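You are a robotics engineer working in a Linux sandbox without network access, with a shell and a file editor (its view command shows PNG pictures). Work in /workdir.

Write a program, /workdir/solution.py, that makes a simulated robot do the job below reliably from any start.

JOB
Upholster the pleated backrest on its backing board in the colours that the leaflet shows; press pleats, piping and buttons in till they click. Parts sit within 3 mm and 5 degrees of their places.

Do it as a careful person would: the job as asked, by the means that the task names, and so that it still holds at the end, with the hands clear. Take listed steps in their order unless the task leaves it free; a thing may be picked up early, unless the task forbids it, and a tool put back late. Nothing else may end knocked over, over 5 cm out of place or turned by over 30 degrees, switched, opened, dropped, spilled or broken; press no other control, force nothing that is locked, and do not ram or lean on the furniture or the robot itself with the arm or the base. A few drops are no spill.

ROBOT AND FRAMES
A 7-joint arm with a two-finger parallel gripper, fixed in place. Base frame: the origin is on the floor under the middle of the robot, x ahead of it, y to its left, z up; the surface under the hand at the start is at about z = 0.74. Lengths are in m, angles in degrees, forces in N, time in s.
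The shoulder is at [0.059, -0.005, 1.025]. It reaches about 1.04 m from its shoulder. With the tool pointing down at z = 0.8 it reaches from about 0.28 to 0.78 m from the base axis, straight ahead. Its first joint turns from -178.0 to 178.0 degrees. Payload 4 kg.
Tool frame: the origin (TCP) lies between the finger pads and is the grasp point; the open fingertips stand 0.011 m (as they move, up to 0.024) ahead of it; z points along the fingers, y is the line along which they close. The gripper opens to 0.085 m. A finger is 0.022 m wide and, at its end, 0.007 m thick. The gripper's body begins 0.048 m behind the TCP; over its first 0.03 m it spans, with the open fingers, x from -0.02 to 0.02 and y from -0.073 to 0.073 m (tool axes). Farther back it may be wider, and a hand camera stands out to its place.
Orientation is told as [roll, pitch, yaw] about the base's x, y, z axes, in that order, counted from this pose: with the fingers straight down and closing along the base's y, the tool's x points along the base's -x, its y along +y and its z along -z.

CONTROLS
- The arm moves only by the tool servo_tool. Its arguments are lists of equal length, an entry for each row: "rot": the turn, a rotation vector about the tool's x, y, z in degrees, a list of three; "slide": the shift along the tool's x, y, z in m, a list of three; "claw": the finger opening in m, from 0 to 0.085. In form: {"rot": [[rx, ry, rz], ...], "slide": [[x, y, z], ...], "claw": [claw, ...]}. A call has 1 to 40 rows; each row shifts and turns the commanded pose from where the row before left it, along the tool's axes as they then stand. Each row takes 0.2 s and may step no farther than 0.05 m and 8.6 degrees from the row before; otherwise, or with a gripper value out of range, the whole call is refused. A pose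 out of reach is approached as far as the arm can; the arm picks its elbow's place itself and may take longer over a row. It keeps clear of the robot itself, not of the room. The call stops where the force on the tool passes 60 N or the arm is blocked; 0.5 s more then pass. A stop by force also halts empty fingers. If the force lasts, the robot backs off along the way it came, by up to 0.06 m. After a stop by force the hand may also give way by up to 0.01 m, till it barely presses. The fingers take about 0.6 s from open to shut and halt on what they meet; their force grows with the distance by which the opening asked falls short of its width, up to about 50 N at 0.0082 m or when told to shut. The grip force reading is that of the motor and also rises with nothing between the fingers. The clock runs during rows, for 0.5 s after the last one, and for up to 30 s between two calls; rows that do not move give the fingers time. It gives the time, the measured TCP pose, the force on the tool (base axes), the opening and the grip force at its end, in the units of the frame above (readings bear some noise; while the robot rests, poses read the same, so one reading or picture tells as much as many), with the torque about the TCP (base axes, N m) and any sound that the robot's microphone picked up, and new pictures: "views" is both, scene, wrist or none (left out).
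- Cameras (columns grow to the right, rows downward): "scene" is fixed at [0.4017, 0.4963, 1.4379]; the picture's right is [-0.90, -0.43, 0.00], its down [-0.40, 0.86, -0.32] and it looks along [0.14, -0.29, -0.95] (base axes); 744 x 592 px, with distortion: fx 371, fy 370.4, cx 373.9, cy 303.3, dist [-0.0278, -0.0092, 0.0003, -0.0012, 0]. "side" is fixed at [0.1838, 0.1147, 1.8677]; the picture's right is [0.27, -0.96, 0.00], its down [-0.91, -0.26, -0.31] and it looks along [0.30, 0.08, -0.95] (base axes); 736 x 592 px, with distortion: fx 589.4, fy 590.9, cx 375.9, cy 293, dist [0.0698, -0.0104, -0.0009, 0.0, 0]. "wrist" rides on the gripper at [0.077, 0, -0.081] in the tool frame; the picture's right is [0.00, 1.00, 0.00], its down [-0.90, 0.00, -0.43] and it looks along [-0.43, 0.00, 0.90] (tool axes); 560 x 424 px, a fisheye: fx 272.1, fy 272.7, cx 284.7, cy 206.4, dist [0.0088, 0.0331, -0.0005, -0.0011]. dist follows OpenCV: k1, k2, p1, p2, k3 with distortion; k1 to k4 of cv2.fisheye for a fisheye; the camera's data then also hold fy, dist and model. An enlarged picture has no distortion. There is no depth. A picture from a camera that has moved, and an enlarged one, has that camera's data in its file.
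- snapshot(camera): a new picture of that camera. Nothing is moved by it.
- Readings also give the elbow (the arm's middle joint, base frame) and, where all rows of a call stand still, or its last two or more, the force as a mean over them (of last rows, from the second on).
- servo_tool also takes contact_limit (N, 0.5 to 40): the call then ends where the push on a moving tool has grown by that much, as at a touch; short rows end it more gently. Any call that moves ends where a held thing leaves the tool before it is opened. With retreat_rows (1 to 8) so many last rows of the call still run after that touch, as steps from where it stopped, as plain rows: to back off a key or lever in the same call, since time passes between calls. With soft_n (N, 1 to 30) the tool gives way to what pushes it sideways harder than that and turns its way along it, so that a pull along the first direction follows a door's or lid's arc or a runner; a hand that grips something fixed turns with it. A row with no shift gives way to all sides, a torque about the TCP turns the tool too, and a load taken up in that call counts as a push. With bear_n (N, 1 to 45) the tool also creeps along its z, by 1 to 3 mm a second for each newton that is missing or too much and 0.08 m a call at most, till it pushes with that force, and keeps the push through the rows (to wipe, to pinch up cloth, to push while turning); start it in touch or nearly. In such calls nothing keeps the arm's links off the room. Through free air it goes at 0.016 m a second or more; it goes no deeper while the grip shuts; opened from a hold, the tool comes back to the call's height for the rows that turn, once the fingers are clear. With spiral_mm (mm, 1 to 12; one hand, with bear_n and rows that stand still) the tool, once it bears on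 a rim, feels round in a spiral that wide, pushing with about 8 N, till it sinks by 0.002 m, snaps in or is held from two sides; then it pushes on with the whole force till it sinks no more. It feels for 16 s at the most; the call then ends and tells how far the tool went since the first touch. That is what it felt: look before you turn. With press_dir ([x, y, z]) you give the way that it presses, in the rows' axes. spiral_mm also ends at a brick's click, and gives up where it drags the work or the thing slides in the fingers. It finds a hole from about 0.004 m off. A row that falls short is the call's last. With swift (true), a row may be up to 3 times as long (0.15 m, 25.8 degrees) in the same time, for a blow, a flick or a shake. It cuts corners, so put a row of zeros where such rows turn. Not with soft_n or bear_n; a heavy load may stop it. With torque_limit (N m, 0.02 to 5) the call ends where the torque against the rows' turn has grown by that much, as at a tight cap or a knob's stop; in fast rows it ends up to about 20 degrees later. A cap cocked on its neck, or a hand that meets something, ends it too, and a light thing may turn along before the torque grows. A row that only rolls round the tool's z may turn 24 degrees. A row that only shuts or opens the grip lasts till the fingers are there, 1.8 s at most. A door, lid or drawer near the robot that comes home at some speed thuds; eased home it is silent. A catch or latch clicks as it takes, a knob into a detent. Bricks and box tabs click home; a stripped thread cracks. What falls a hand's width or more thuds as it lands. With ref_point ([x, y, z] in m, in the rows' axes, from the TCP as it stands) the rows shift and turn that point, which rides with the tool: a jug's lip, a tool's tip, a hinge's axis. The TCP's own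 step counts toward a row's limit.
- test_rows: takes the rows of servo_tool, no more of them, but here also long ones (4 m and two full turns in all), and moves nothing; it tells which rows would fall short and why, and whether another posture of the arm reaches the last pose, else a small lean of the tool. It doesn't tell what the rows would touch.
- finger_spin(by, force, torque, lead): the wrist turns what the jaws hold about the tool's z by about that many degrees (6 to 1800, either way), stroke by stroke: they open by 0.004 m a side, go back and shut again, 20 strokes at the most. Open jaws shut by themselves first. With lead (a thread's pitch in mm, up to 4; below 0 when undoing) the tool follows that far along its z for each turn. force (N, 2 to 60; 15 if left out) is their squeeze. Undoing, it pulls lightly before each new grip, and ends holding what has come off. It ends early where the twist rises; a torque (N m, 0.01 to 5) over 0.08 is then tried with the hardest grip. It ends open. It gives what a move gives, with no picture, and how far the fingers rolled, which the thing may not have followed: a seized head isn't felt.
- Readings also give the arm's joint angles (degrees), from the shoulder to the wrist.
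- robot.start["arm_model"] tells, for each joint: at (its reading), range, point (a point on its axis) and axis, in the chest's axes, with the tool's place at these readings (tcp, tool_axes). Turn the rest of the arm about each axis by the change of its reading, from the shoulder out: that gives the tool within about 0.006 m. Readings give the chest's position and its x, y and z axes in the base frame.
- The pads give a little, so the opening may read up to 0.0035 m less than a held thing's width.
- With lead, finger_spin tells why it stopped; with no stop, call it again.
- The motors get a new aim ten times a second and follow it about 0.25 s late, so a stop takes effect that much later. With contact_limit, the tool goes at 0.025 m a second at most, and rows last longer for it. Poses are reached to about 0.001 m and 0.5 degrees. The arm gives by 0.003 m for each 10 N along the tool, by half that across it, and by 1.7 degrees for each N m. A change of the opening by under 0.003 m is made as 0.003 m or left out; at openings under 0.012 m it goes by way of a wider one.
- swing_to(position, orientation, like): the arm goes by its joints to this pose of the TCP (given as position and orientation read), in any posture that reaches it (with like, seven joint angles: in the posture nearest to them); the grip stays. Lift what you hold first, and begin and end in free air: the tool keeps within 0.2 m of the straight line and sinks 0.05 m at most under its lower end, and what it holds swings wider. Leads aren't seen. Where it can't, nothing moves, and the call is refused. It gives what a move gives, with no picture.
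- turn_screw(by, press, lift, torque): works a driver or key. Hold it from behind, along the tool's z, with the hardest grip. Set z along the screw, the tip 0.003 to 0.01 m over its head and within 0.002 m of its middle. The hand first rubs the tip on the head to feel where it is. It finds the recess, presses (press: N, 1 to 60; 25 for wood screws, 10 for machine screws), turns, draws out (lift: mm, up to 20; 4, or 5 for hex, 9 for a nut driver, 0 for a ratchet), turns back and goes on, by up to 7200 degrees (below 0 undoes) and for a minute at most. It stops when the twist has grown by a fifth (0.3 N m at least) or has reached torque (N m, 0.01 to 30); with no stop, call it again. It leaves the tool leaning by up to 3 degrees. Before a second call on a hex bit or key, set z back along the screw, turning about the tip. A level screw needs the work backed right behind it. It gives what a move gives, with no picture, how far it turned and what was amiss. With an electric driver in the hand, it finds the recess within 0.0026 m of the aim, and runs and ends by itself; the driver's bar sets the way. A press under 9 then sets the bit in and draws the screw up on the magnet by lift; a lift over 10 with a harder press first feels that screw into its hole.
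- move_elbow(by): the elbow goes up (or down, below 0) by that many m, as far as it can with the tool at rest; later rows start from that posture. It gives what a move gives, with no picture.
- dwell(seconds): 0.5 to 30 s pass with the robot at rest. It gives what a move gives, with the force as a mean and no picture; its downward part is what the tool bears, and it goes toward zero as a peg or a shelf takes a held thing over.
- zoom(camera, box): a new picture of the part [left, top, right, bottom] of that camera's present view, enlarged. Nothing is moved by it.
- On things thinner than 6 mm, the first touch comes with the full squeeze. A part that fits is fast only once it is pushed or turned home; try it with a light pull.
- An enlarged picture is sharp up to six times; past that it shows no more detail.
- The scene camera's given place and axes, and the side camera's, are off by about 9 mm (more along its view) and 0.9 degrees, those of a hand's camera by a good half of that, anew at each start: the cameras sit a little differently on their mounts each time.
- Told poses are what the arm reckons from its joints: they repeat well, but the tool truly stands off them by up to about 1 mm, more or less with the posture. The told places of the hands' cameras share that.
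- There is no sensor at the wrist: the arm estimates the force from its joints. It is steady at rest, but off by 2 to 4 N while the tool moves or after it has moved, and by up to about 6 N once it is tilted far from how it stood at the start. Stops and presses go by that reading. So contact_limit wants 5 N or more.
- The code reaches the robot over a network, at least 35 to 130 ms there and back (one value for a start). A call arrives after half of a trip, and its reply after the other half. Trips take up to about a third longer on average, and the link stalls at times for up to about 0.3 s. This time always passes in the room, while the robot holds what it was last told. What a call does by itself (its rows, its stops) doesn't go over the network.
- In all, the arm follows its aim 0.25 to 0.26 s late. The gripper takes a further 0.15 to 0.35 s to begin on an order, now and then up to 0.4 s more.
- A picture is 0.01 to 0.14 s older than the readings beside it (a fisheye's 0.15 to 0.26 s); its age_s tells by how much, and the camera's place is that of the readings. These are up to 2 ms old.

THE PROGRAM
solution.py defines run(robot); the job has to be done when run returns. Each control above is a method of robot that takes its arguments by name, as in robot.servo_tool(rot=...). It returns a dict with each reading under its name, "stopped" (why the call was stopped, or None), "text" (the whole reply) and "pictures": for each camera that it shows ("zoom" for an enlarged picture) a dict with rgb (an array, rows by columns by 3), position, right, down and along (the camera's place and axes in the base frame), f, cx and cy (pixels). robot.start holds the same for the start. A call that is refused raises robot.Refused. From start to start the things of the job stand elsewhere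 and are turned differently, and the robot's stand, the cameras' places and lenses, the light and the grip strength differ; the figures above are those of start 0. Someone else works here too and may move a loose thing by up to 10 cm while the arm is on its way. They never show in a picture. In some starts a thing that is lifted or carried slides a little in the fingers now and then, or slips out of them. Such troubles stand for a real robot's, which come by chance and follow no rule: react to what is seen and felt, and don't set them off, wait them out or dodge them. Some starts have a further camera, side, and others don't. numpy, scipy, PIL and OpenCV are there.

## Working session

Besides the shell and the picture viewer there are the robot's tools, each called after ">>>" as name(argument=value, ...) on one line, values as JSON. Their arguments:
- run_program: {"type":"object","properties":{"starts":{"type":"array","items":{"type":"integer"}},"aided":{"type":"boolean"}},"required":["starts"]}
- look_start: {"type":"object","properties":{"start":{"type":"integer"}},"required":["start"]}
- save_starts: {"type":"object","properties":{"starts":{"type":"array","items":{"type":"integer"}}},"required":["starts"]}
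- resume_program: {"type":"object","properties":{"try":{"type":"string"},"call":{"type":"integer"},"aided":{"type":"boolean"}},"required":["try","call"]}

Start 0 reads:
clock: 0.0
position: [0.4441, 0.1454, 1.0245]
orientation: [0.0, 0.0, 0.0]
wrist_force: [0.0, 0.0, 0.0]
ft_torque: [0.0, 0.0, 0.0]
finger_gap: 0.0851
gripper_force: 0.0
joint angles: [-14.6, 22.4, -50.1, 91.3, 17.7, 74.6, 142.0]
elbow: [0.209, -0.047, 1.416]
chest position: [0.0002, 0.0001, 1.0248]
chest axes: [[1.0, 0.0002, 0.0], [-0.0002, 1.0, 0.0], [0.0, 0.0, 1.0]]
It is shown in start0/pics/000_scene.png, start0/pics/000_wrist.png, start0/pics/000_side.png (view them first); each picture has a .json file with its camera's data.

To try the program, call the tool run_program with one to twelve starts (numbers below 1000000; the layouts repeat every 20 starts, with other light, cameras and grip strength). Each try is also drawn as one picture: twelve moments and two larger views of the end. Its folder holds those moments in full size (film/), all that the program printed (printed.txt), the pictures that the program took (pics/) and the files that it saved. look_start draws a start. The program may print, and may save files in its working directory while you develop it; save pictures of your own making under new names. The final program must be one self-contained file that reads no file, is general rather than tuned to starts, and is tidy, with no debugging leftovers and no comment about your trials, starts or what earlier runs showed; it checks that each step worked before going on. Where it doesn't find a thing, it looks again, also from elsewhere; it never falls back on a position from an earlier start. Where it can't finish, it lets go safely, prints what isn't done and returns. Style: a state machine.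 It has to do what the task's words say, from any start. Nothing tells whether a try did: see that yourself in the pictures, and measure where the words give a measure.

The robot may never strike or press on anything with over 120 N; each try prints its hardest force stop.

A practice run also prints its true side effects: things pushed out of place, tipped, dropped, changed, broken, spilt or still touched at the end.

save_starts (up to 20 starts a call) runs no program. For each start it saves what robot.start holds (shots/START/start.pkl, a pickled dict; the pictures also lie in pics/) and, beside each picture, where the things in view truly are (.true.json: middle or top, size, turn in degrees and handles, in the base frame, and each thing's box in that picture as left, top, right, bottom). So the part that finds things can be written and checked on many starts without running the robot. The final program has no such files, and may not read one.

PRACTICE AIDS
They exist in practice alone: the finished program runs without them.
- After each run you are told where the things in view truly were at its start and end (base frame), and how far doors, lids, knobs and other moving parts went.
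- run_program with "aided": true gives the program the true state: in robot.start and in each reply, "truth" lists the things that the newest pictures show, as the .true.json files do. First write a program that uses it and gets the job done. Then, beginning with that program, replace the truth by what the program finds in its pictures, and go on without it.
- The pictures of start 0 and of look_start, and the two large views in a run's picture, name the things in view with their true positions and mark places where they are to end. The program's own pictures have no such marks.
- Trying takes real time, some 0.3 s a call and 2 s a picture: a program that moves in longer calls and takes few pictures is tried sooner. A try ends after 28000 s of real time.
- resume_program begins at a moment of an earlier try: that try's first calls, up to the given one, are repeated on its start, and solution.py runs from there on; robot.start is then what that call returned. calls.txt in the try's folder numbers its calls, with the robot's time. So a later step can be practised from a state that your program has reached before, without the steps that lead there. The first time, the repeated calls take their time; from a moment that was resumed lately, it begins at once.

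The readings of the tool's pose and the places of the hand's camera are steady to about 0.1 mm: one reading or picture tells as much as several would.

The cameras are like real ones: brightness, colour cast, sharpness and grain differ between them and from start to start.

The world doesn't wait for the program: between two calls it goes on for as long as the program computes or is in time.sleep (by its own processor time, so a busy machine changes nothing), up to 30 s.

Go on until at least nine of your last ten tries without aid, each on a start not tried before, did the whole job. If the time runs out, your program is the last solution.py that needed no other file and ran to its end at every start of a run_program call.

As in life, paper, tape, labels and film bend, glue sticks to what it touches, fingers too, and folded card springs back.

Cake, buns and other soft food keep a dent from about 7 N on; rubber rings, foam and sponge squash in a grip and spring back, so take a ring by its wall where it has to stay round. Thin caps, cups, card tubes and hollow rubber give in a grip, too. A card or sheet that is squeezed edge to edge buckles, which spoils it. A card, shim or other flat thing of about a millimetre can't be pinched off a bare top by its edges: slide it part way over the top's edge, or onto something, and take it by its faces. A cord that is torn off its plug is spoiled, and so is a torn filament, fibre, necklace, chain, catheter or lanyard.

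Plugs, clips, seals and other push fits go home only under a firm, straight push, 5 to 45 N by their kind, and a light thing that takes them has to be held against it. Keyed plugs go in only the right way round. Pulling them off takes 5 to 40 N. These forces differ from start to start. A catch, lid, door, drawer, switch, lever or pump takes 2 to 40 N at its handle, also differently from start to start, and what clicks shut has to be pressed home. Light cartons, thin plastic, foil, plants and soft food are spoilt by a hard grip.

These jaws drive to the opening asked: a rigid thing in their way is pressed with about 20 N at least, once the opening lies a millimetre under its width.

```bash
cd /workdir; ls -laR . | head -50; nproc; free -g; python3 -c "import cv2, numpy, scipy; print(cv2.__version__, numpy.__version__, scipy.__version__)"
```

```text
.:
total 16
drwxr-xr-x  4 agent agent 4096 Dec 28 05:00 .
drwxr-xr-x 22 root  root  4096 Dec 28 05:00 ..
drwxr-xr-x  2 agent agent 4096 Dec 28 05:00 pics
drwxr-xr-x  3 agent agent 4096 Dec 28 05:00 start0

./pics:
total 8
drwxr-xr-x 2 agent agent 4096 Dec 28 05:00 .
drwxr-xr-x 4 agent agent 4096 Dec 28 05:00 ..

./start0:
total 12
drwxr-xr-x 3 agent agent 4096 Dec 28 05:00 .
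drwxr-xr-x 4 agent agent 4096 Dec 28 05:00 ..
drwxr-xr-x 2 agent agent 4096 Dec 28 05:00 pics

./start0/pics:
total 1732
drwxr-xr-x 2 agent agent   4096 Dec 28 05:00 .
drwxr-xr-x 3 agent agent   4096 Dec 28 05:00 ..
-rw-r--r-- 1 agent agent    278 Jan  1  1970 000_scene.json
-rw-r--r-- 1 agent agent 710998 Jan  1  1970 000_scene.png
-rw-r--r-- 1 agent agent    270 Jan  1  1970 000_side.json
-rw-r--r-- 1 agent agent 672598 Jan  1  1970 000_side.png
-rw-r--r-- 1 agent agent    274 Jan  1  1970 000_wrist.json
-rw-r--r-- 1 agent agent 364403 Jan  1  1970 000_wrist.png
2
               total        used        free      shared  buff/cache   available
Mem:               3           0           3           0           0           3
Swap:              0           0           0
4.12.0 2.3.5 1.16.1
```

View /workdir/start0/pics/000_scene.png

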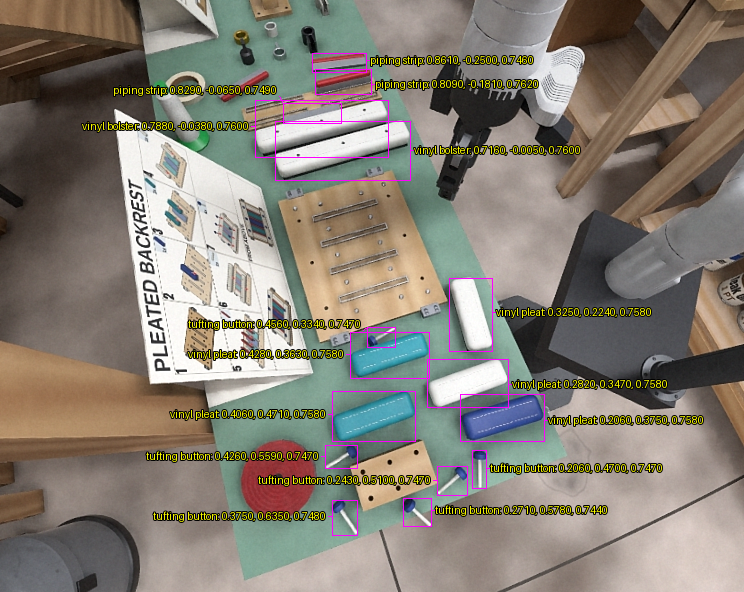

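View /workdir/start0/pics/000_wrist.png

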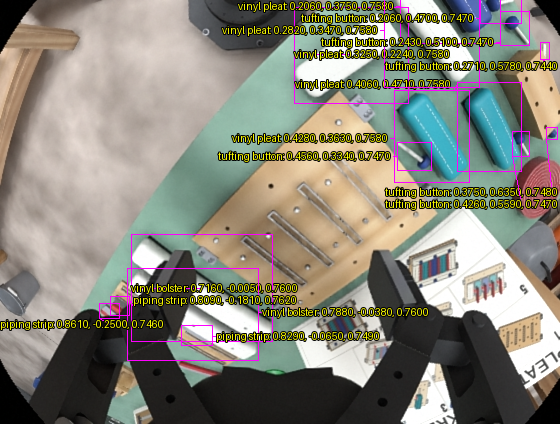

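View /workdir/start0/pics/000_side.png

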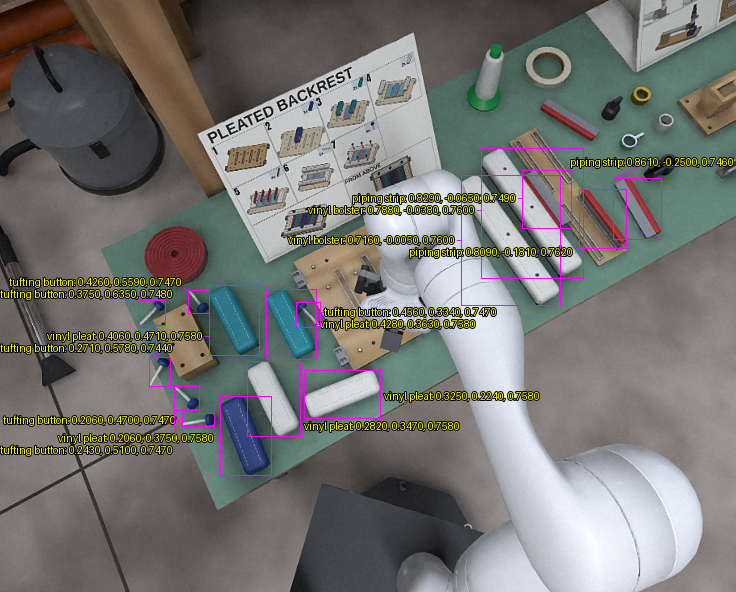

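>>> save_starts(starts=[0,1,2,3,4,5,6,7,8,9,10,11,12,13,14,15,16,17,18,19])

```text
shots/0: start.pkl, pics/000_scene.true.json, pics/000_wrist.true.json, pics/000_side.true.json
shots/1: start.pkl, pics/000_scene.true.json, pics/000_wrist.true.json, pics/000_side.true.json
shots/2: start.pkl, pics/000_scene.true.json, pics/000_wrist.true.json, pics/000_side.true.json
shots/3: start.pkl, pics/000_scene.true.json, pics/000_wrist.true.json, pics/000_side.true.json
shots/4: start.pkl, pics/000_scene.true.json, pics/000_wrist.true.json, pics/000_side.true.json
shots/5: start.pkl, pics/000_scene.true.json, pics/000_wrist.true.json, pics/000_side.true.json
shots/6: start.pkl, pics/000_scene.true.json, pics/000_wrist.true.json, pics/000_side.true.json
shots/7: start.pkl, pics/000_scene.true.json, pics/000_wrist.true.json, pics/000_side.true.json
shots/8: start.pkl, pics/000_scene.true.json, pics/000_wrist.true.json, pics/000_side.true.json
shots/9: start.pkl, pics/000_scene.true.json, pics/000_wrist.true.json, pics/000_side.true.json
shots/10: start.pkl, pics/000_scene.true.json, pics/000_wrist.true.json, pics/000_side.true.json
shots/11: start.pkl, pics/000_scene.true.json, pics/000_wrist.true.json, pics/000_side.true.json
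shots/12: start.pkl, pics/000_scene.true.json, pics/000_wrist.true.json, pics/000_side.true.json
shots/13: start.pkl, pics/000_scene.true.json, pics/000_wrist.true.json, pics/000_side.true.json
shots/14: start.pkl, pics/000_scene.true.json, pics/000_wrist.true.json, pics/000_side.true.json
shots/15: start.pkl, pics/000_scene.true.json, pics/000_wrist.true.json, pics/000_side.true.json
shots/16: start.pkl, pics/000_scene.true.json, pics/000_wrist.true.json, pics/000_side.true.json
shots/17: start.pkl, pics/000_scene.true.json, pics/000_wrist.true.json, pics/000_side.true.json
shots/18: start.pkl, pics/000_scene.true.json, pics/000_wrist.true.json, pics/000_side.true.json
shots/19: start.pkl, pics/000_scene.true.json, pics/000_wrist.true.json, pics/000_side.true.json
```

```bash
cd /workdir; cat start0/pics/*.json; ls -R shots | head -40
```

```text
{"position": [0.4017, 0.4963, 1.4379], "right": [-0.9049, -0.4257, 0.0], "down": [-0.4031, 0.8567, -0.3218], "along": [0.137, -0.2912, -0.9468], "f": 371.0, "cx": 373.9, "cy": 303.3, "fy": 370.4, "dist": [-0.0278, -0.0092, 0.0003, -0.0012, 0], "model": "radial", "age_s": 0.044}{"position": [0.1838, 0.1147, 1.8677], "right": [0.27, -0.9629, 0.0], "down": [-0.9147, -0.2565, -0.3123], "along": [0.3007, 0.0843, -0.95], "f": 589.4, "cx": 375.9, "cy": 293.0, "fy": 590.9, "dist": [0.0698, -0.0104, -0.0009, 0.0, 0], "model": "radial", "age_s": 0.041}{"position": [0.3665, 0.1464, 1.1049], "right": [-0.0012, 1.0, -0.0008], "down": [0.9022, 0.0013, 0.4314], "along": [0.4314, -0.0002, -0.9022], "f": 272.1, "cx": 284.7, "cy": 206.4, "fy": 272.7, "dist": [0.0088, 0.0331, -0.0005, -0.0011], "model": "fisheye", "age_s": 0.226}shots:
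0
1
10
11
12
13
14
15
16
17
18
19
2
3
4
5
6
7
8
9

shots/0:
pics
start.pkl

shots/0/pics:
000_scene.json
000_scene.png
000_scene.true.json
000_side.json
000_side.png
000_side.true.json
000_wrist.json
000_wrist.png
000_wrist.true.json

shots/1:
pics
start.pkl
```

```bash
cd /workdir; cat shots/0/pics/000_scene.true.json; echo; python3 -c "
import pickle
s=pickle.load(open('shots/0/start.pkl','rb'))
for k,v in s.items():
    if k=='pictures':
        for c,p in v.items():
            print(c,{a:(b.shape if hasattr(b,'shape') else b) for a,b in p.items()})
    else: print(k,v)
"
```

```text
{"time_s": 0.0, "things": [{"name": "vinyl bolster", "centre": [0.716, -0.005, 0.76], "size": [0.05, 0.3, 0.04], "yaw": -44.0, "tilt": 0, "foot_top_z": [0.74, 0.78], "box": [275, 121, 410, 180]}, {"name": "vinyl bolster", "centre": [0.788, -0.038, 0.76], "size": [0.05, 0.3, 0.04], "yaw": -45.0, "tilt": 0, "foot_top_z": [0.74, 0.78], "box": [255, 100, 388, 157]}, {"name": "vinyl pleat", "centre": [0.325, 0.224, 0.758], "size": [0.046, 0.14, 0.036], "yaw": -143.0, "tilt": 0, "foot_top_z": [0.74, 0.776], "box": [449, 278, 492, 351]}, {"name": "vinyl pleat", "centre": [0.406, 0.471, 0.758], "size": [0.046, 0.14, 0.036], "yaw": -45.0, "tilt": 0, "foot_top_z": [0.74, 0.776], "box": [332, 391, 415, 441]}, {"name": "vinyl pleat", "centre": [0.206, 0.375, 0.758], "size": [0.046, 0.14, 0.036], "yaw": -49.0, "tilt": 0, "foot_top_z": [0.74, 0.776], "box": [460, 394, 544, 441]}, {"name": "vinyl pleat", "centre": [0.428, 0.363, 0.758], "size": [0.046, 0.14, 0.036], "yaw": -46.0, "tilt": 0, "foot_top_z": [0.74, 0.776], "box": [350, 332, 429, 378]}, {"name": "vinyl pleat", "centre": [0.282, 0.347, 0.758], "size": [0.046, 0.14, 0.036], "yaw": -45.0, "tilt": 0, "foot_top_z": [0.74, 0.776], "box": [427,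 359, 508, 407]}, {"name": "tufting button", "centre": [0.456, 0.334, 0.747], "size": [0.022, 0.022, 0.06], "yaw": 148.0, "tilt": 81, "foot_top_z": [0.73, 0.765], "box": [367, 327, 395, 347]}, {"name": "tufting button", "centre": [0.206, 0.47, 0.747], "size": [0.022, 0.022, 0.06], "yaw": 173.0, "tilt": 81, "foot_top_z": [0.729, 0.766], "box": [472, 450, 486, 488]}, {"name": "tufting button", "centre": [0.271, 0.578, 0.744], "size": [0.022, 0.022, 0.06], "yaw": -156.0, "tilt": 72, "foot_top_z": [0.722, 0.766], "box": [403, 498, 431, 526]}, {"name": "tufting button", "centre": [0.243, 0.51, 0.747], "size": [0.022, 0.022, 0.06], "yaw": 124.0, "tilt": 81, "foot_top_z": [0.729, 0.766], "box": [437, 466, 467, 495]}, {"name": "tufting button", "centre": [0.375, 0.635, 0.748], "size": [0.022, 0.022, 0.06], "yaw": 152.0, "tilt": 80, "foot_top_z": [0.732, 0.764], "box": [332, 500, 357, 535]}, {"name": "tufting button", "centre": [0.426, 0.559, 0.747], "size": [0.022, 0.022, 0.06], "yaw": -24.0, "tilt": 81, "foot_top_z": [0.727, 0.768], "box": [325, 445, 357, 468]}, {"name": "piping strip", "centre": [0.861, -0.25, 0.746], "size": [0.013, 0.134, 0.033], "yaw": 127.0, "tilt": 82, "foot_top_z": [0.737, 0.755], "box": [312, 53, 366, 72]}, {"name": "piping strip", "centre": [0.829, -0.065, 0.749], "size": [0.013, 0.134, 0.033], "yaw": 135.0, "tilt": 98, "foot_top_z": [0.74, 0.757], "box": [283, 103, 341, 123]}, {"name": "piping strip", "centre": [0.809, -0.181, 0.762], "size": [0.013, 0.134, 0.033], "yaw": -45.0, "tilt": 0, "foot_top_z": [0.746, 0.779], "box": [315, 69, 371, 94]}]}
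stopped None
text clock: 0.0
position: [0.4441, 0.1454, 1.0245]
orientation: [0.0, 0.0, 0.0]
wrist_force: [0.0, 0.0, 0.0]
ft_torque: [0.0, 0.0, 0.0]
finger_gap: 0.0851
gripper_force: 0.0
joint angles: [-14.6, 22.4, -50.1, 91.3, 17.7, 74.6, 142.0]
elbow: [0.209, -0.047, 1.416]
chest position: [0.0002, 0.0001, 1.0248]
chest axes: [[1.0, 0.0002, 0.0], [-0.0002, 1.0, 0.0], [0.0, 0.0, 1.0]]
clock 0.0
position [0.4441, 0.1454, 1.0245]
orientation [0.0, 0.0, 0.0]
wrist_force [0.0, 0.0, 0.0]
ft_torque [0.0, 0.0, 0.0]
finger_gap 0.0851
gripper_force 0.0
joint angles [-14.6, 22.4, -50.1, 91.3, 17.7, 74.6, 142.0]
elbow [0.209, -0.047, 1.416]
chest position [0.0002, 0.0001, 1.0248]
chest axes [[1.0, 0.0002, 0.0], [-0.0002, 1.0, 0.0], [0.0, 0.0, 1.0]]
scene {'position': (3,), 'right': (3,), 'down': (3,), 'along': (3,), 'f': 371.0, 'cx': 373.9, 'cy': 303.3, 'fy': 370.4, 'dist': (5,), 'model': 'radial', 'age_s': 0.044, 'rgb': (592, 744, 3)}
wrist {'position': (3,), 'right': (3,), 'down': (3,), 'along': (3,), 'f': 272.1, 'cx': 284.7, 'cy': 206.4, 'fy': 272.7, 'dist': (4,), 'model': 'fisheye', 'age_s': 0.226, 'rgb': (424, 560, 3)}
side {'position': (3,), 'right': (3,), 'down': (3,), 'along': (3,), 'f': 589.4, 'cx': 375.9, 'cy': 293.0, 'fy': 590.9, 'dist': (5,), 'model': 'radial', 'age_s': 0.041, 'rgb': (592, 736, 3)}
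arm_model {'at': [-14.61, 22.41, -50.06, 91.29, 17.67, 74.59, 141.97], 'range': [[-175.0, 175.0], [-126.0, 126.0], [-175.0, 175.0], [2.0, 145.0], [-175.0, 175.0], [-117.0, 117.0], [-175.0, 175.0]], 'point': [[0.06, 0.0, -0.1284], [0.0586, -0.0052, 0.0], [0.1346, -0.0316, 0.1945], [0.2089, -0.0467, 0.3909], [0.3638, 0.0823, 0.3374], [0.4441, 0.1454, 0.3093], [0.4441, 0.1455, 0.1418]], 'axis': [[0.0, 0.0, 1.0], [0.2522, 0.9677, 0.0], [-0.3689, 0.0961, -0.9245], [-0.5241, 0.7999, 0.2923], [-0.7591, -0.5943, 0.2655], [-0.6165, 0.7873, -0.0003], [-0.0004, 0.0001, 1.0]], 'slides': [False, False, False, False, False, False, False], 'tcp': [0.4441, 0.1455, -0.0002], 'tool_axes': [[-1.0, -0.0006, -0.0004], [-0.0006, 1.0, -0.0001], [0.0004, -0.0001, -1.0]]}
```

View /workdir/shots/0/pics/000_scene.png

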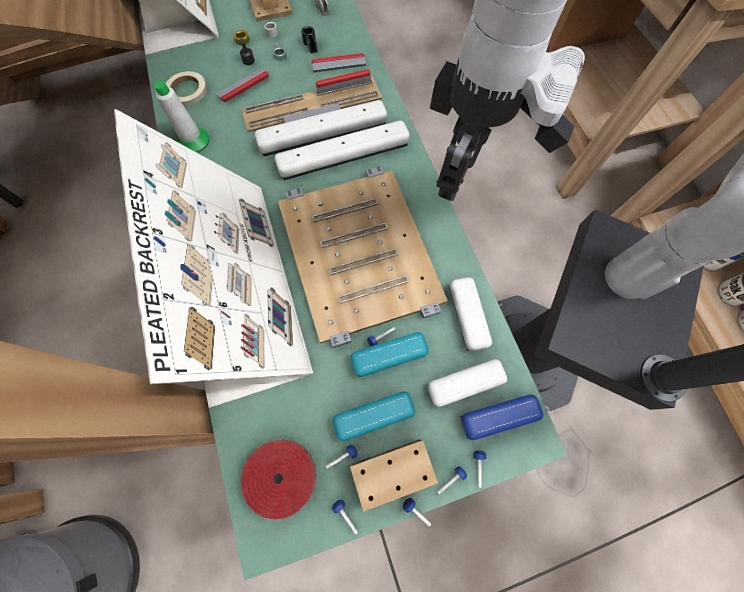

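```bash
cd /workdir; mkdir -p v; cat > montage.py <<'E'
import sys, cv2, numpy as np
def montage(files, cols, out, scale=1.0):
    ims=[cv2.imread(f) if isinstance(f,str) else f for f in files]
    ims=[cv2.resize(i,None,fx=scale,fy=scale,interpolation=cv2.INTER_AREA if scale<1 else cv2.INTER_CUBIC) for i in ims]
    h=max(i.shape[0] for i in ims); w=max(i.shape[1] for i in ims)
    rows=(len(ims)+cols-1)//cols
    M=np.zeros((rows*h,cols*w,3),np.uint8)
    for k,i in enumerate(ims):
        r,c=divmod(k,cols); M[r*h:r*h+i.shape[0],c*w:c*w+i.shape[1]]=i
    cv2.imwrite(out,M)
if __name__=='__main__':
    montage(sys.argv[4:],int(sys.argv[2]),sys.argv[1],float(sys.argv[3]))
E
python3 montage.py v/m1.png 2 1 shots/{1,2,3,4}/pics/000_scene.png
python3 montage.py v/m2.png 2 1 shots/{5,6,7,8}/pics/000_scene.png
for i in $(seq 0 19); do python3 - <<E
import json,pickle,collections
s=pickle.load(open('shots/$i/start.pkl','rb'))
t=json.load(open('shots/$i/pics/000_scene.true.json'))
print($i, s['position'], s['orientation'], list(s['pictures']), dict(collections.Counter((x['name'],tuple(x['size'])) for x in t['things'])), s['pictures']['scene']['position'], s['pictures']['scene']['f'])
E
done
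```

```text
0 [0.4441, 0.1454, 1.0245] [0.0, 0.0, 0.0] ['scene', 'wrist', 'side'] {('vinyl bolster', (0.05, 0.3, 0.04)): 2, ('vinyl pleat', (0.046, 0.14, 0.036)): 5, ('tufting button', (0.022, 0.022, 0.06)): 6, ('piping strip', (0.013, 0.134, 0.033)): 3} [0.4017 0.4963 1.4379] 371.0
1 [0.441, 0.1308, 1.0273] [0.0, 0.0, 0.0] ['scene', 'wrist', 'side'] {('vinyl bolster', (0.05, 0.3, 0.04)): 2, ('vinyl pleat', (0.046, 0.14, 0.036)): 5, ('tufting button', (0.022, 0.022, 0.06)): 6, ('piping strip', (0.013, 0.134, 0.033)): 3} [ 0.3995 -0.4969  1.4376] 330.0
2 [0.1149, 0.4655, 1.0231] [0.0, 0.0, 0.0] ['scene', 'wrist', 'side'] {('vinyl bolster', (0.05, 0.3, 0.04)): 2, ('vinyl pleat', (0.046, 0.14, 0.036)): 5, ('tufting button', (0.022, 0.022, 0.06)): 6, ('piping strip', (0.013, 0.134, 0.033)): 3} [0.3979 0.6434 1.4393] 358.1
3 [0.2861, 0.3599, 1.0637] [0.0, 0.0, 0.0] ['scene', 'wrist', 'side'] {('vinyl bolster', (0.05, 0.3, 0.04)): 2, ('vinyl pleat', (0.046, 0.14, 0.036)): 5, ('tufting button', (0.022, 0.022, 0.06)): 6, ('piping strip', (0.013, 0.134, 0.033)): 3} [0.3999 0.6463 1.2778] 330.0
4 [0.4579, 0.0449, 1.0833] [0.0, -0.1, -0.1] ['scene', 'wrist', 'side'] {('vinyl bolster', (0.05, 0.3, 0.04)): 2, ('vinyl pleat', (0.046, 0.14, 0.036)): 5, ('tufting button', (0.022, 0.022, 0.06)): 6, ('piping strip', (0.013, 0.134, 0.033)): 3} [0.2262 0.6417 1.4425] 341.6
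5 [0.3468, 0.348, 1.0303] [0.1, 0.0, 0.1] ['scene', 'wrist', 'side'] {('vinyl bolster', (0.05, 0.3, 0.04)): 2, ('vinyl pleat', (0.046, 0.14, 0.036)): 5, ('tufting button', (0.022, 0.022, 0.06)): 6, ('piping strip', (0.013, 0.134, 0.033)): 3} [ 0.397  -0.6443  1.439 ] 330.0
6 [0.4107, 0.2066, 1.0867] [0.0, 0.0, 0.0] ['scene', 'wrist', 'side'] {('vinyl bolster', (0.05, 0.3, 0.04)): 2, ('vinyl pleat', (0.046, 0.14, 0.036)): 5, ('tufting button', (0.022, 0.022, 0.06)): 6, ('piping strip', (0.013, 0.134, 0.033)): 3} [0.0562 0.4917 1.4425] 343.5
7 [0.5141, -0.1761, 1.0455] [0.0, 0.0, 0.1] ['scene', 'wrist', 'side'] {('vinyl bolster', (0.05, 0.3, 0.04)): 2, ('vinyl pleat', (0.046, 0.14, 0.036)): 5, ('tufting button', (0.022, 0.022, 0.06)): 6, ('piping strip', (0.013, 0.134, 0.033)): 3} [0.4042 0.4931 1.2801] 328.4
8 [0.3613, -0.284, 1.0072] [0.0, 0.0, 0.0] ['scene', 'wrist', 'side'] {('vinyl bolster', (0.05, 0.3, 0.04)): 2, ('vinyl pleat', (0.046, 0.14, 0.036)): 5, ('tufting button', (0.022, 0.022, 0.06)): 6, ('piping strip', (0.013, 0.134, 0.033)): 3} [0.0588 0.4932 1.4436] 348.2
9 [0.4848, 0.0783, 1.0297] [0.0, 0.0, -0.2] ['scene', 'wrist', 'side'] {('vinyl bolster', (0.05, 0.3, 0.04)): 2, ('vinyl pleat', (0.046, 0.14, 0.036)): 5, ('tufting button', (0.022, 0.022, 0.06)): 6, ('piping strip', (0.013, 0.134, 0.033)): 3} [0.0535 0.6419 1.4408] 396.3
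10 [0.3313, -0.2678, 0.9919] [-0.1, 0.0, 0.0] ['scene', 'wrist', 'side'] {('vinyl bolster', (0.05, 0.3, 0.04)): 2, ('vinyl pleat', (0.046, 0.14, 0.036)): 5, ('tufting button', (0.022, 0.022, 0.06)): 6, ('piping strip', (0.013, 0.134, 0.033)): 3} [0.3981 0.6423 1.44  ] 375.5
11 [0.1878, 0.4197, 1.0718] [0.0, 0.0, 0.0] ['scene', 'wrist', 'side'] {('vinyl bolster', (0.05, 0.3, 0.04)): 2, ('vinyl pleat', (0.046, 0.14, 0.036)): 5, ('tufting button', (0.022, 0.022, 0.06)): 6, ('piping strip', (0.013, 0.134, 0.033)): 3} [0.3987 0.644  1.4388] 356.3
12 [0.3911, -0.2902, 1.0693] [0.0, 0.0, 0.0] ['scene', 'wrist', 'side'] {('vinyl bolster', (0.05, 0.3, 0.04)): 2, ('vinyl pleat', (0.046, 0.14, 0.036)): 5, ('tufting button', (0.022, 0.022, 0.06)): 6, ('piping strip', (0.013, 0.134, 0.033)): 3} [ 0.0578 -0.4956  1.4409] 366.1
13 [0.2572, -0.3812, 1.0267] [0.0, 0.0, -0.1] ['scene', 'wrist', 'side'] {('vinyl bolster', (0.05, 0.3, 0.04)): 2, ('vinyl pleat', (0.046, 0.14, 0.036)): 5, ('tufting button', (0.022, 0.022, 0.06)): 6, ('piping strip', (0.013, 0.134, 0.033)): 3} [ 0.3966 -0.4964  1.2782] 371.4
14 [0.1038, 0.4476, 1.0695] [0.0, -0.1, 0.1] ['scene', 'wrist', 'side'] {('vinyl bolster', (0.05, 0.3, 0.04)): 2, ('vinyl pleat', (0.046, 0.14, 0.036)): 5, ('tufting button', (0.022, 0.022, 0.06)): 6, ('piping strip', (0.013, 0.134, 0.033)): 3} [0.2191 0.6429 1.4394] 330.0
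15 [0.4763, -0.2638, 1.0065] [-0.2, -0.2, 0.1] ['scene', 'wrist', 'side'] {('vinyl bolster', (0.05, 0.3, 0.04)): 2, ('vinyl pleat', (0.046, 0.14, 0.036)): 5, ('tufting button', (0.022, 0.022, 0.06)): 6, ('piping strip', (0.013, 0.134, 0.033)): 3} [0.4031 0.6416 1.4408] 361.9
16 [0.5453, -0.0309, 1.0065] [0.0, 0.0, 0.1] ['scene', 'wrist', 'side'] {('vinyl bolster', (0.05, 0.3, 0.04)): 2, ('vinyl pleat', (0.046, 0.14, 0.036)): 5, ('tufting button', (0.022, 0.022, 0.06)): 6, ('piping strip', (0.013, 0.134, 0.033)): 3} [0.0555 0.4966 1.4391] 359.6
17 [0.4431, 0.122, 1.0325] [0.0, 0.0, 0.0] ['scene', 'wrist', 'side'] {('vinyl bolster', (0.05, 0.3, 0.04)): 2, ('vinyl pleat', (0.046, 0.14, 0.036)): 5, ('tufting button', (0.022, 0.022, 0.06)): 6, ('piping strip', (0.013, 0.134, 0.033)): 3} [ 0.2249 -0.4957  1.439 ] 340.7
18 [0.3214, 0.3289, 1.0568] [0.0, 0.0, 0.0] ['scene', 'wrist', 'side'] {('vinyl bolster', (0.05, 0.3, 0.04)): 2, ('vinyl pleat', (0.046, 0.14, 0.036)): 5, ('tufting button', (0.022, 0.022, 0.06)): 6, ('piping strip', (0.013, 0.134, 0.033)): 3} [0.4015 0.4992 1.4373] 355.5
19 [0.5287, -0.1257, 0.9962] [0.0, 0.0, 0.0] ['scene', 'wrist', 'side'] {('vinyl bolster', (0.05, 0.3, 0.04)): 2, ('vinyl pleat', (0.046, 0.14, 0.036)): 5, ('tufting button', (0.022, 0.022, 0.06)): 6, ('piping strip', (0.013, 0.134, 0.033)): 3} [ 0.3991 -0.4985  1.4374] 411.6
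```

View /workdir/v/m1.png

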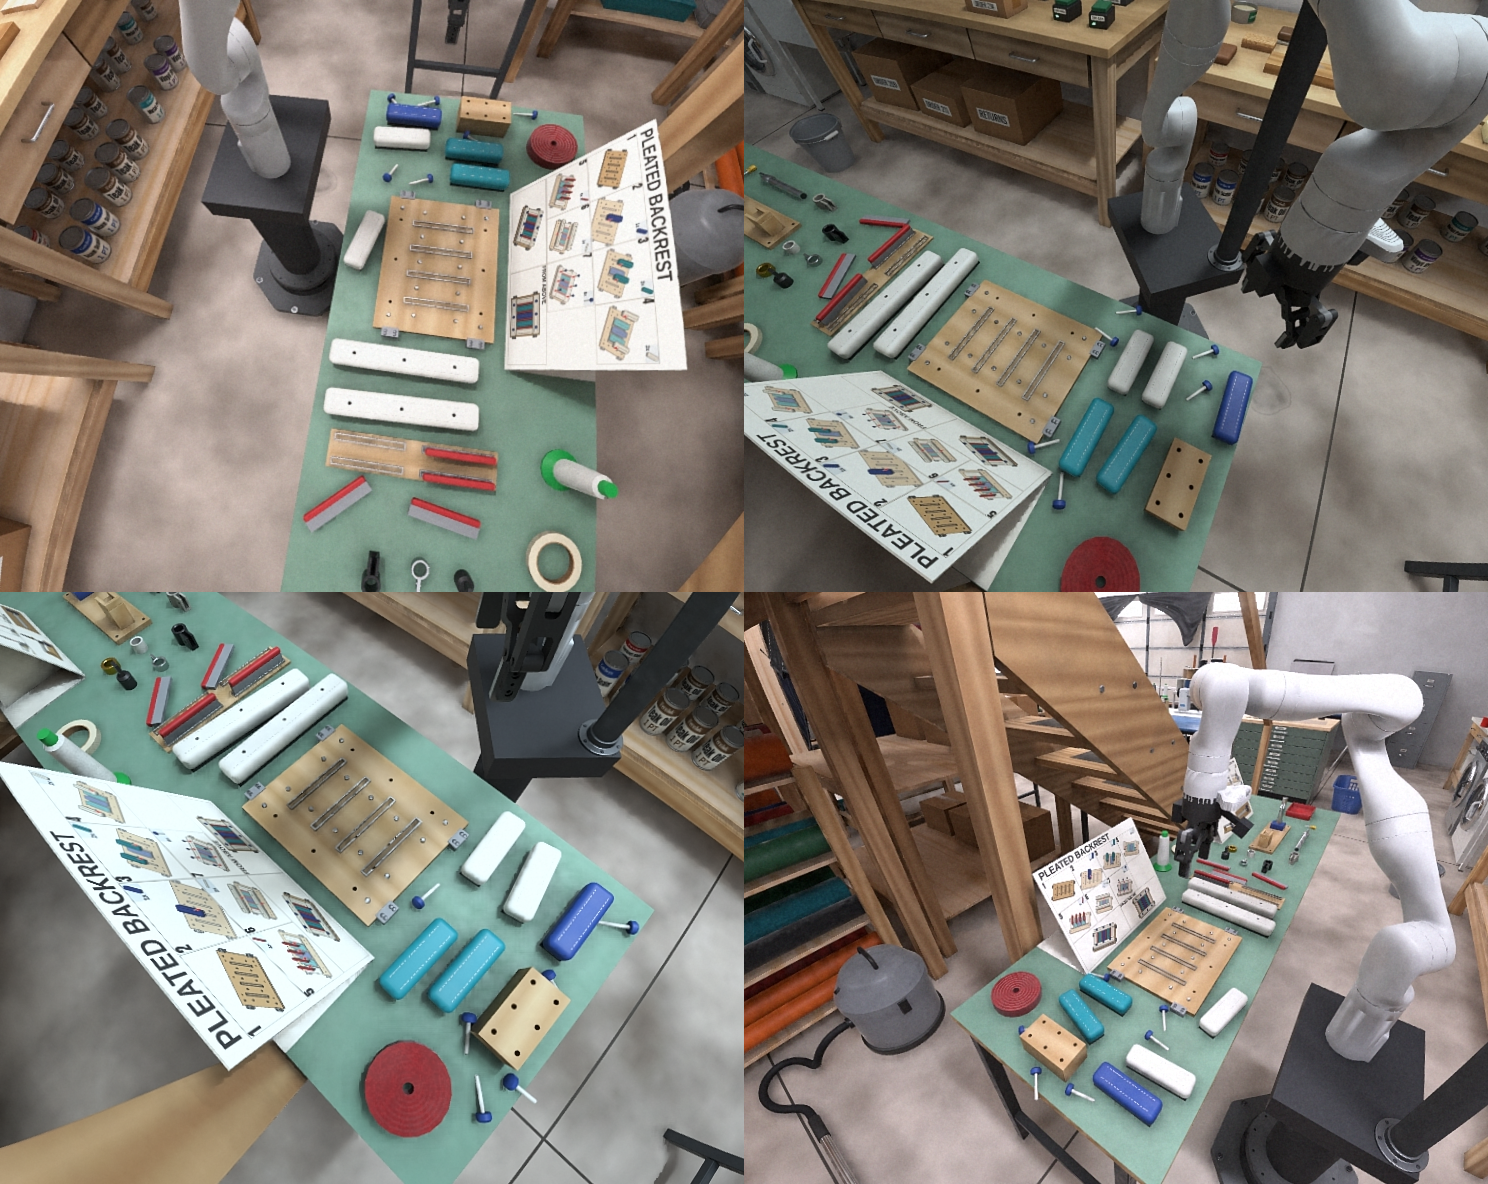

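```bash
cd /workdir; python3 montage.py v/m1.png 3 0.85 shots/{5,6,7,8,9,10}/pics/000_scene.png
python3 montage.py v/m2.png 3 0.85 shots/{11,12,13,14,15,16,17,18,19}/pics/000_scene.png
```

```text
(no output)
```

View /workdir/v/m1.png

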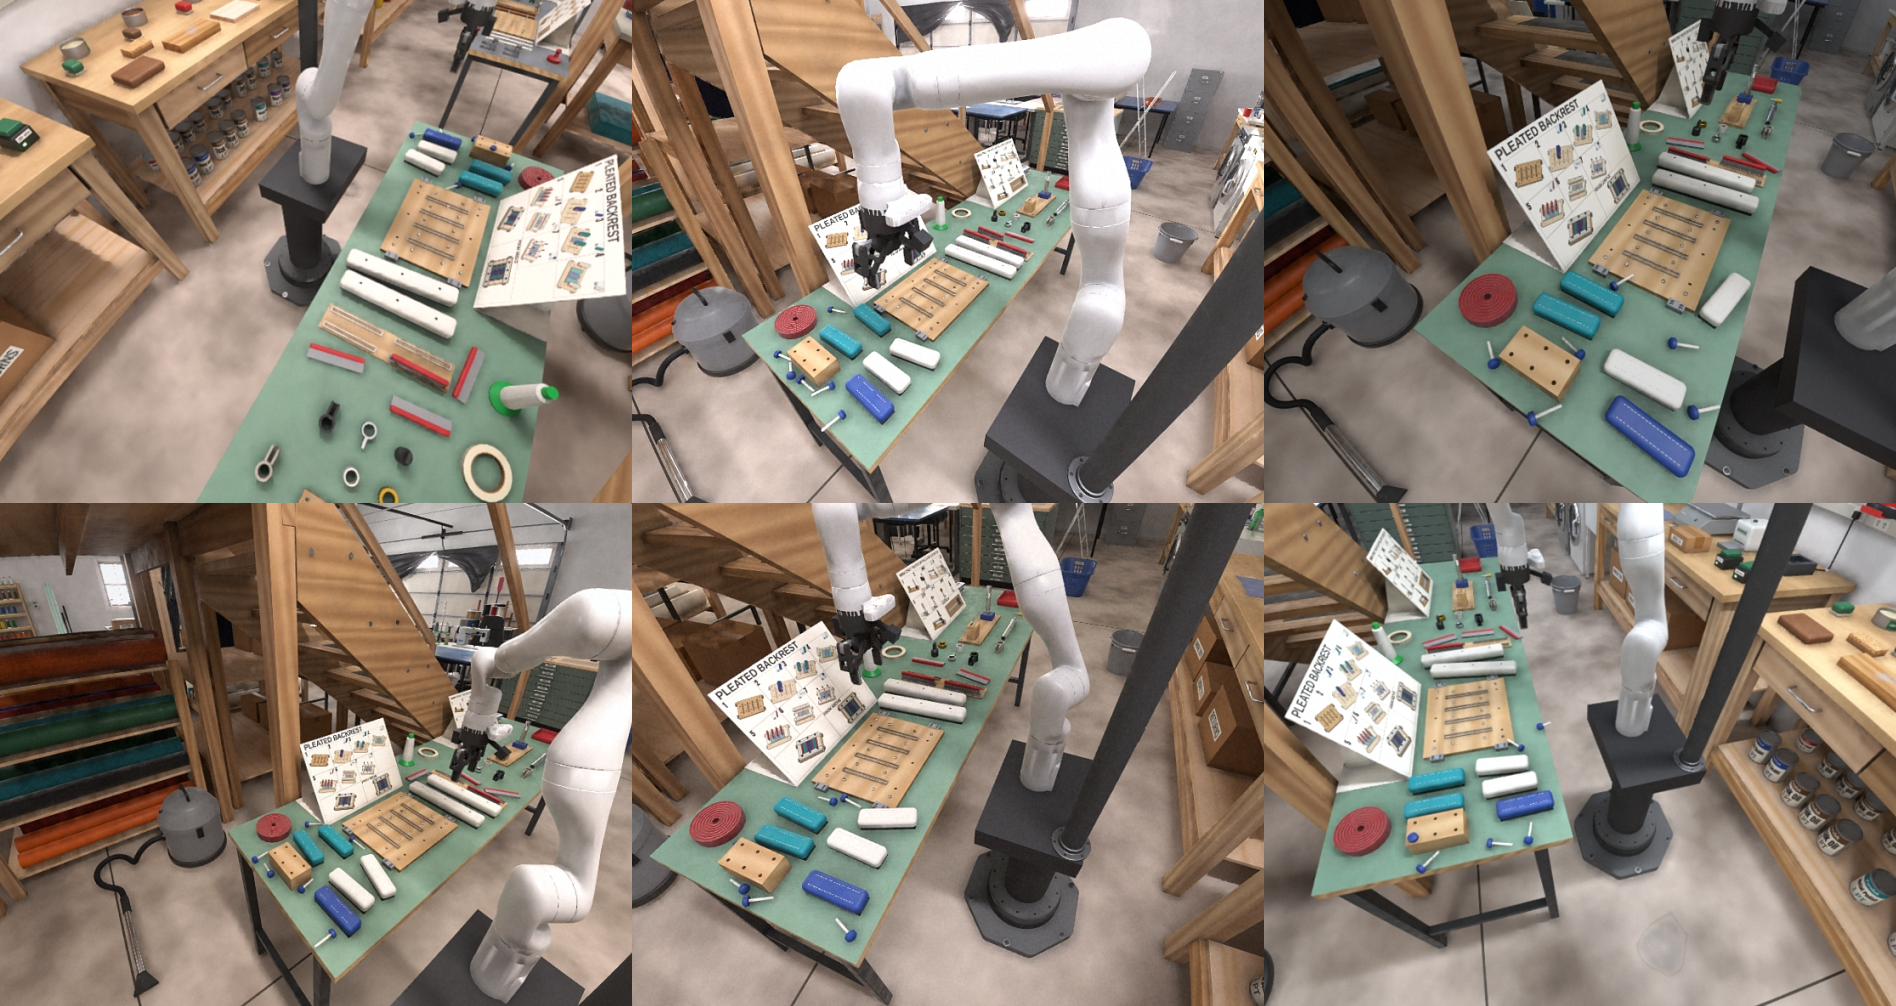

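View /workdir/v/m2.png

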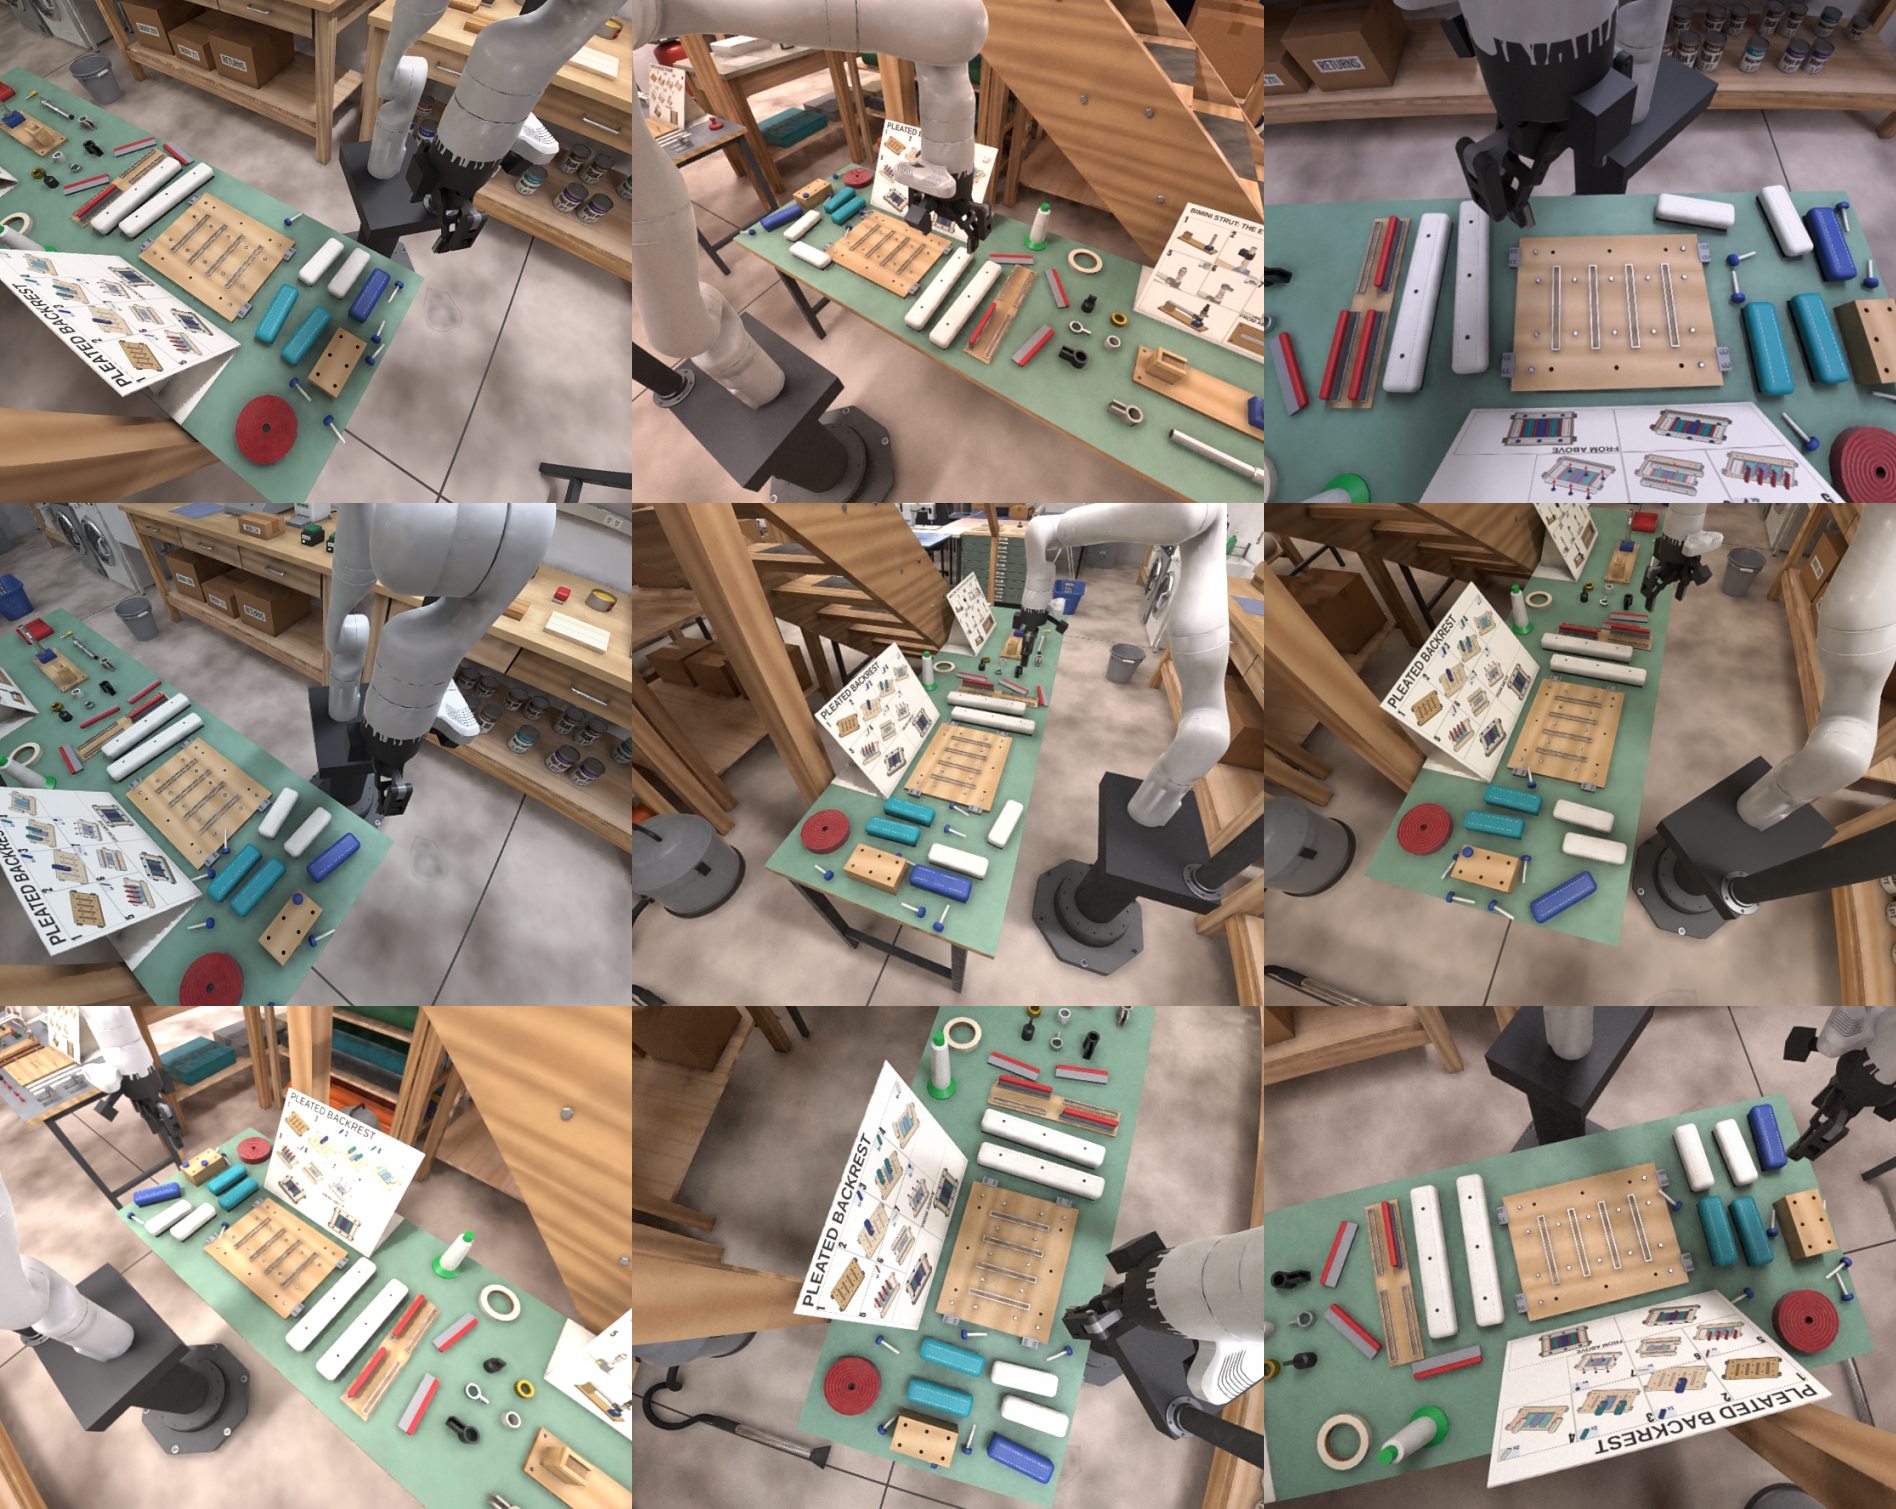

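```bash
cd /workdir; cat > lib0.py <<'E'
import numpy as np, cv2, pickle
from scipy.spatial.transform import Rotation as Rot
R0=np.diag([-1.,1.,-1.])
def rpy2R(o): return Rot.from_euler('xyz',o,degrees=True).as_matrix()@R0
def R2rpy(R): return Rot.from_matrix(R@R0).as_euler('xyz',degrees=True)
class Arm:
    def __init__(s,robot):
        s.r=robot; s.last=robot.start; s.claw=0.085
        s.p=np.array(s.last['position']); s.R=rpy2R(s.last['orientation'])
    def upd(s,o):
        s.last=o; s.p=np.array(o['position']); s.R=rpy2R(o['orientation']); return o
    def go(s,p,R=None,claw=None,step=0.045,**kw):
        R=s.R if R is None else R
        claw=s.claw if claw is None else claw; s.claw=claw
        p=np.array(p,float); rv=Rot.from_matrix(s.R.T@R).as_rotvec()
        n=int(max(1,np.ceil(np.linalg.norm(p-s.p)/step),np.ceil(np.degrees(np.linalg.norm(rv))/8.0)))
        rot=[];sl=[];Rc=s.R.copy()
        for i in range(n):
            sl.append((Rc.T@(p-s.p)/n).tolist()); rot.append(np.degrees(rv/n).tolist()); Rc=Rc@Rot.from_rotvec(rv/n).as_matrix()
        o=s.upd(s.r.servo_tool(rot=rot,slide=sl,claw=[claw]*n,**kw))
        print('go',np.round(p,4),np.round(R2rpy(R),1),'->',o['position'],o['orientation'],o['stopped'],o['wrist_force'],o['joint angles'],o['clock'])
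        return o
E
cat lib0.py > solution.py; cat >> solution.py <<'E'
def run(robot):
    a=Arm(robot)
    print(robot.start.get('truth'))
    o=robot.zoom(camera='side',box=[190,30,450,270]); print(o['text']); print({k:v for k,v in o['pictures']['zoom'].items() if k!='rgb'}, o['pictures']['zoom']['rgb'].shape)
    robot.zoom(camera='side',box=[210,110,330,200])
    robot.zoom(camera='side',box=[310,60,430,150])
    # leaflet with the wrist camera
    R=rpy2R([0,0,45])
    a.go([0.5,0.2,1.0],R)
    R=rpy2R([0,-25,45])
    o=a.go([0.52,0.22,0.98],R,views='both'); print(o['text'])
    o=robot.zoom(camera='wrist',box=[100,100,460,372]);print({k:v for k,v in o['pictures']['zoom'].items() if k!='rgb'}, o['pictures']['zoom']['rgb'].shape)
    a.go([0.55,0.13,0.95],rpy2R([0,25,45]),views='wrist')
    robot.zoom(camera='wrist',box=[100,50,460,322])
    a.go([0.33,0.47,0.95],rpy2R([0,25,45]),views='wrist')
    robot.zoom(camera='wrist',box=[100,50,460,322])
    a.go([0.55,0.13,0.95],rpy2R([0,0,45]))
    a.go([0.76,-0.1,0.92],rpy2R([0,0,0]),views='wrist')
    robot.zoom(camera='wrist',box=[100,50,460,322])
E
```

```text
(no output)
```

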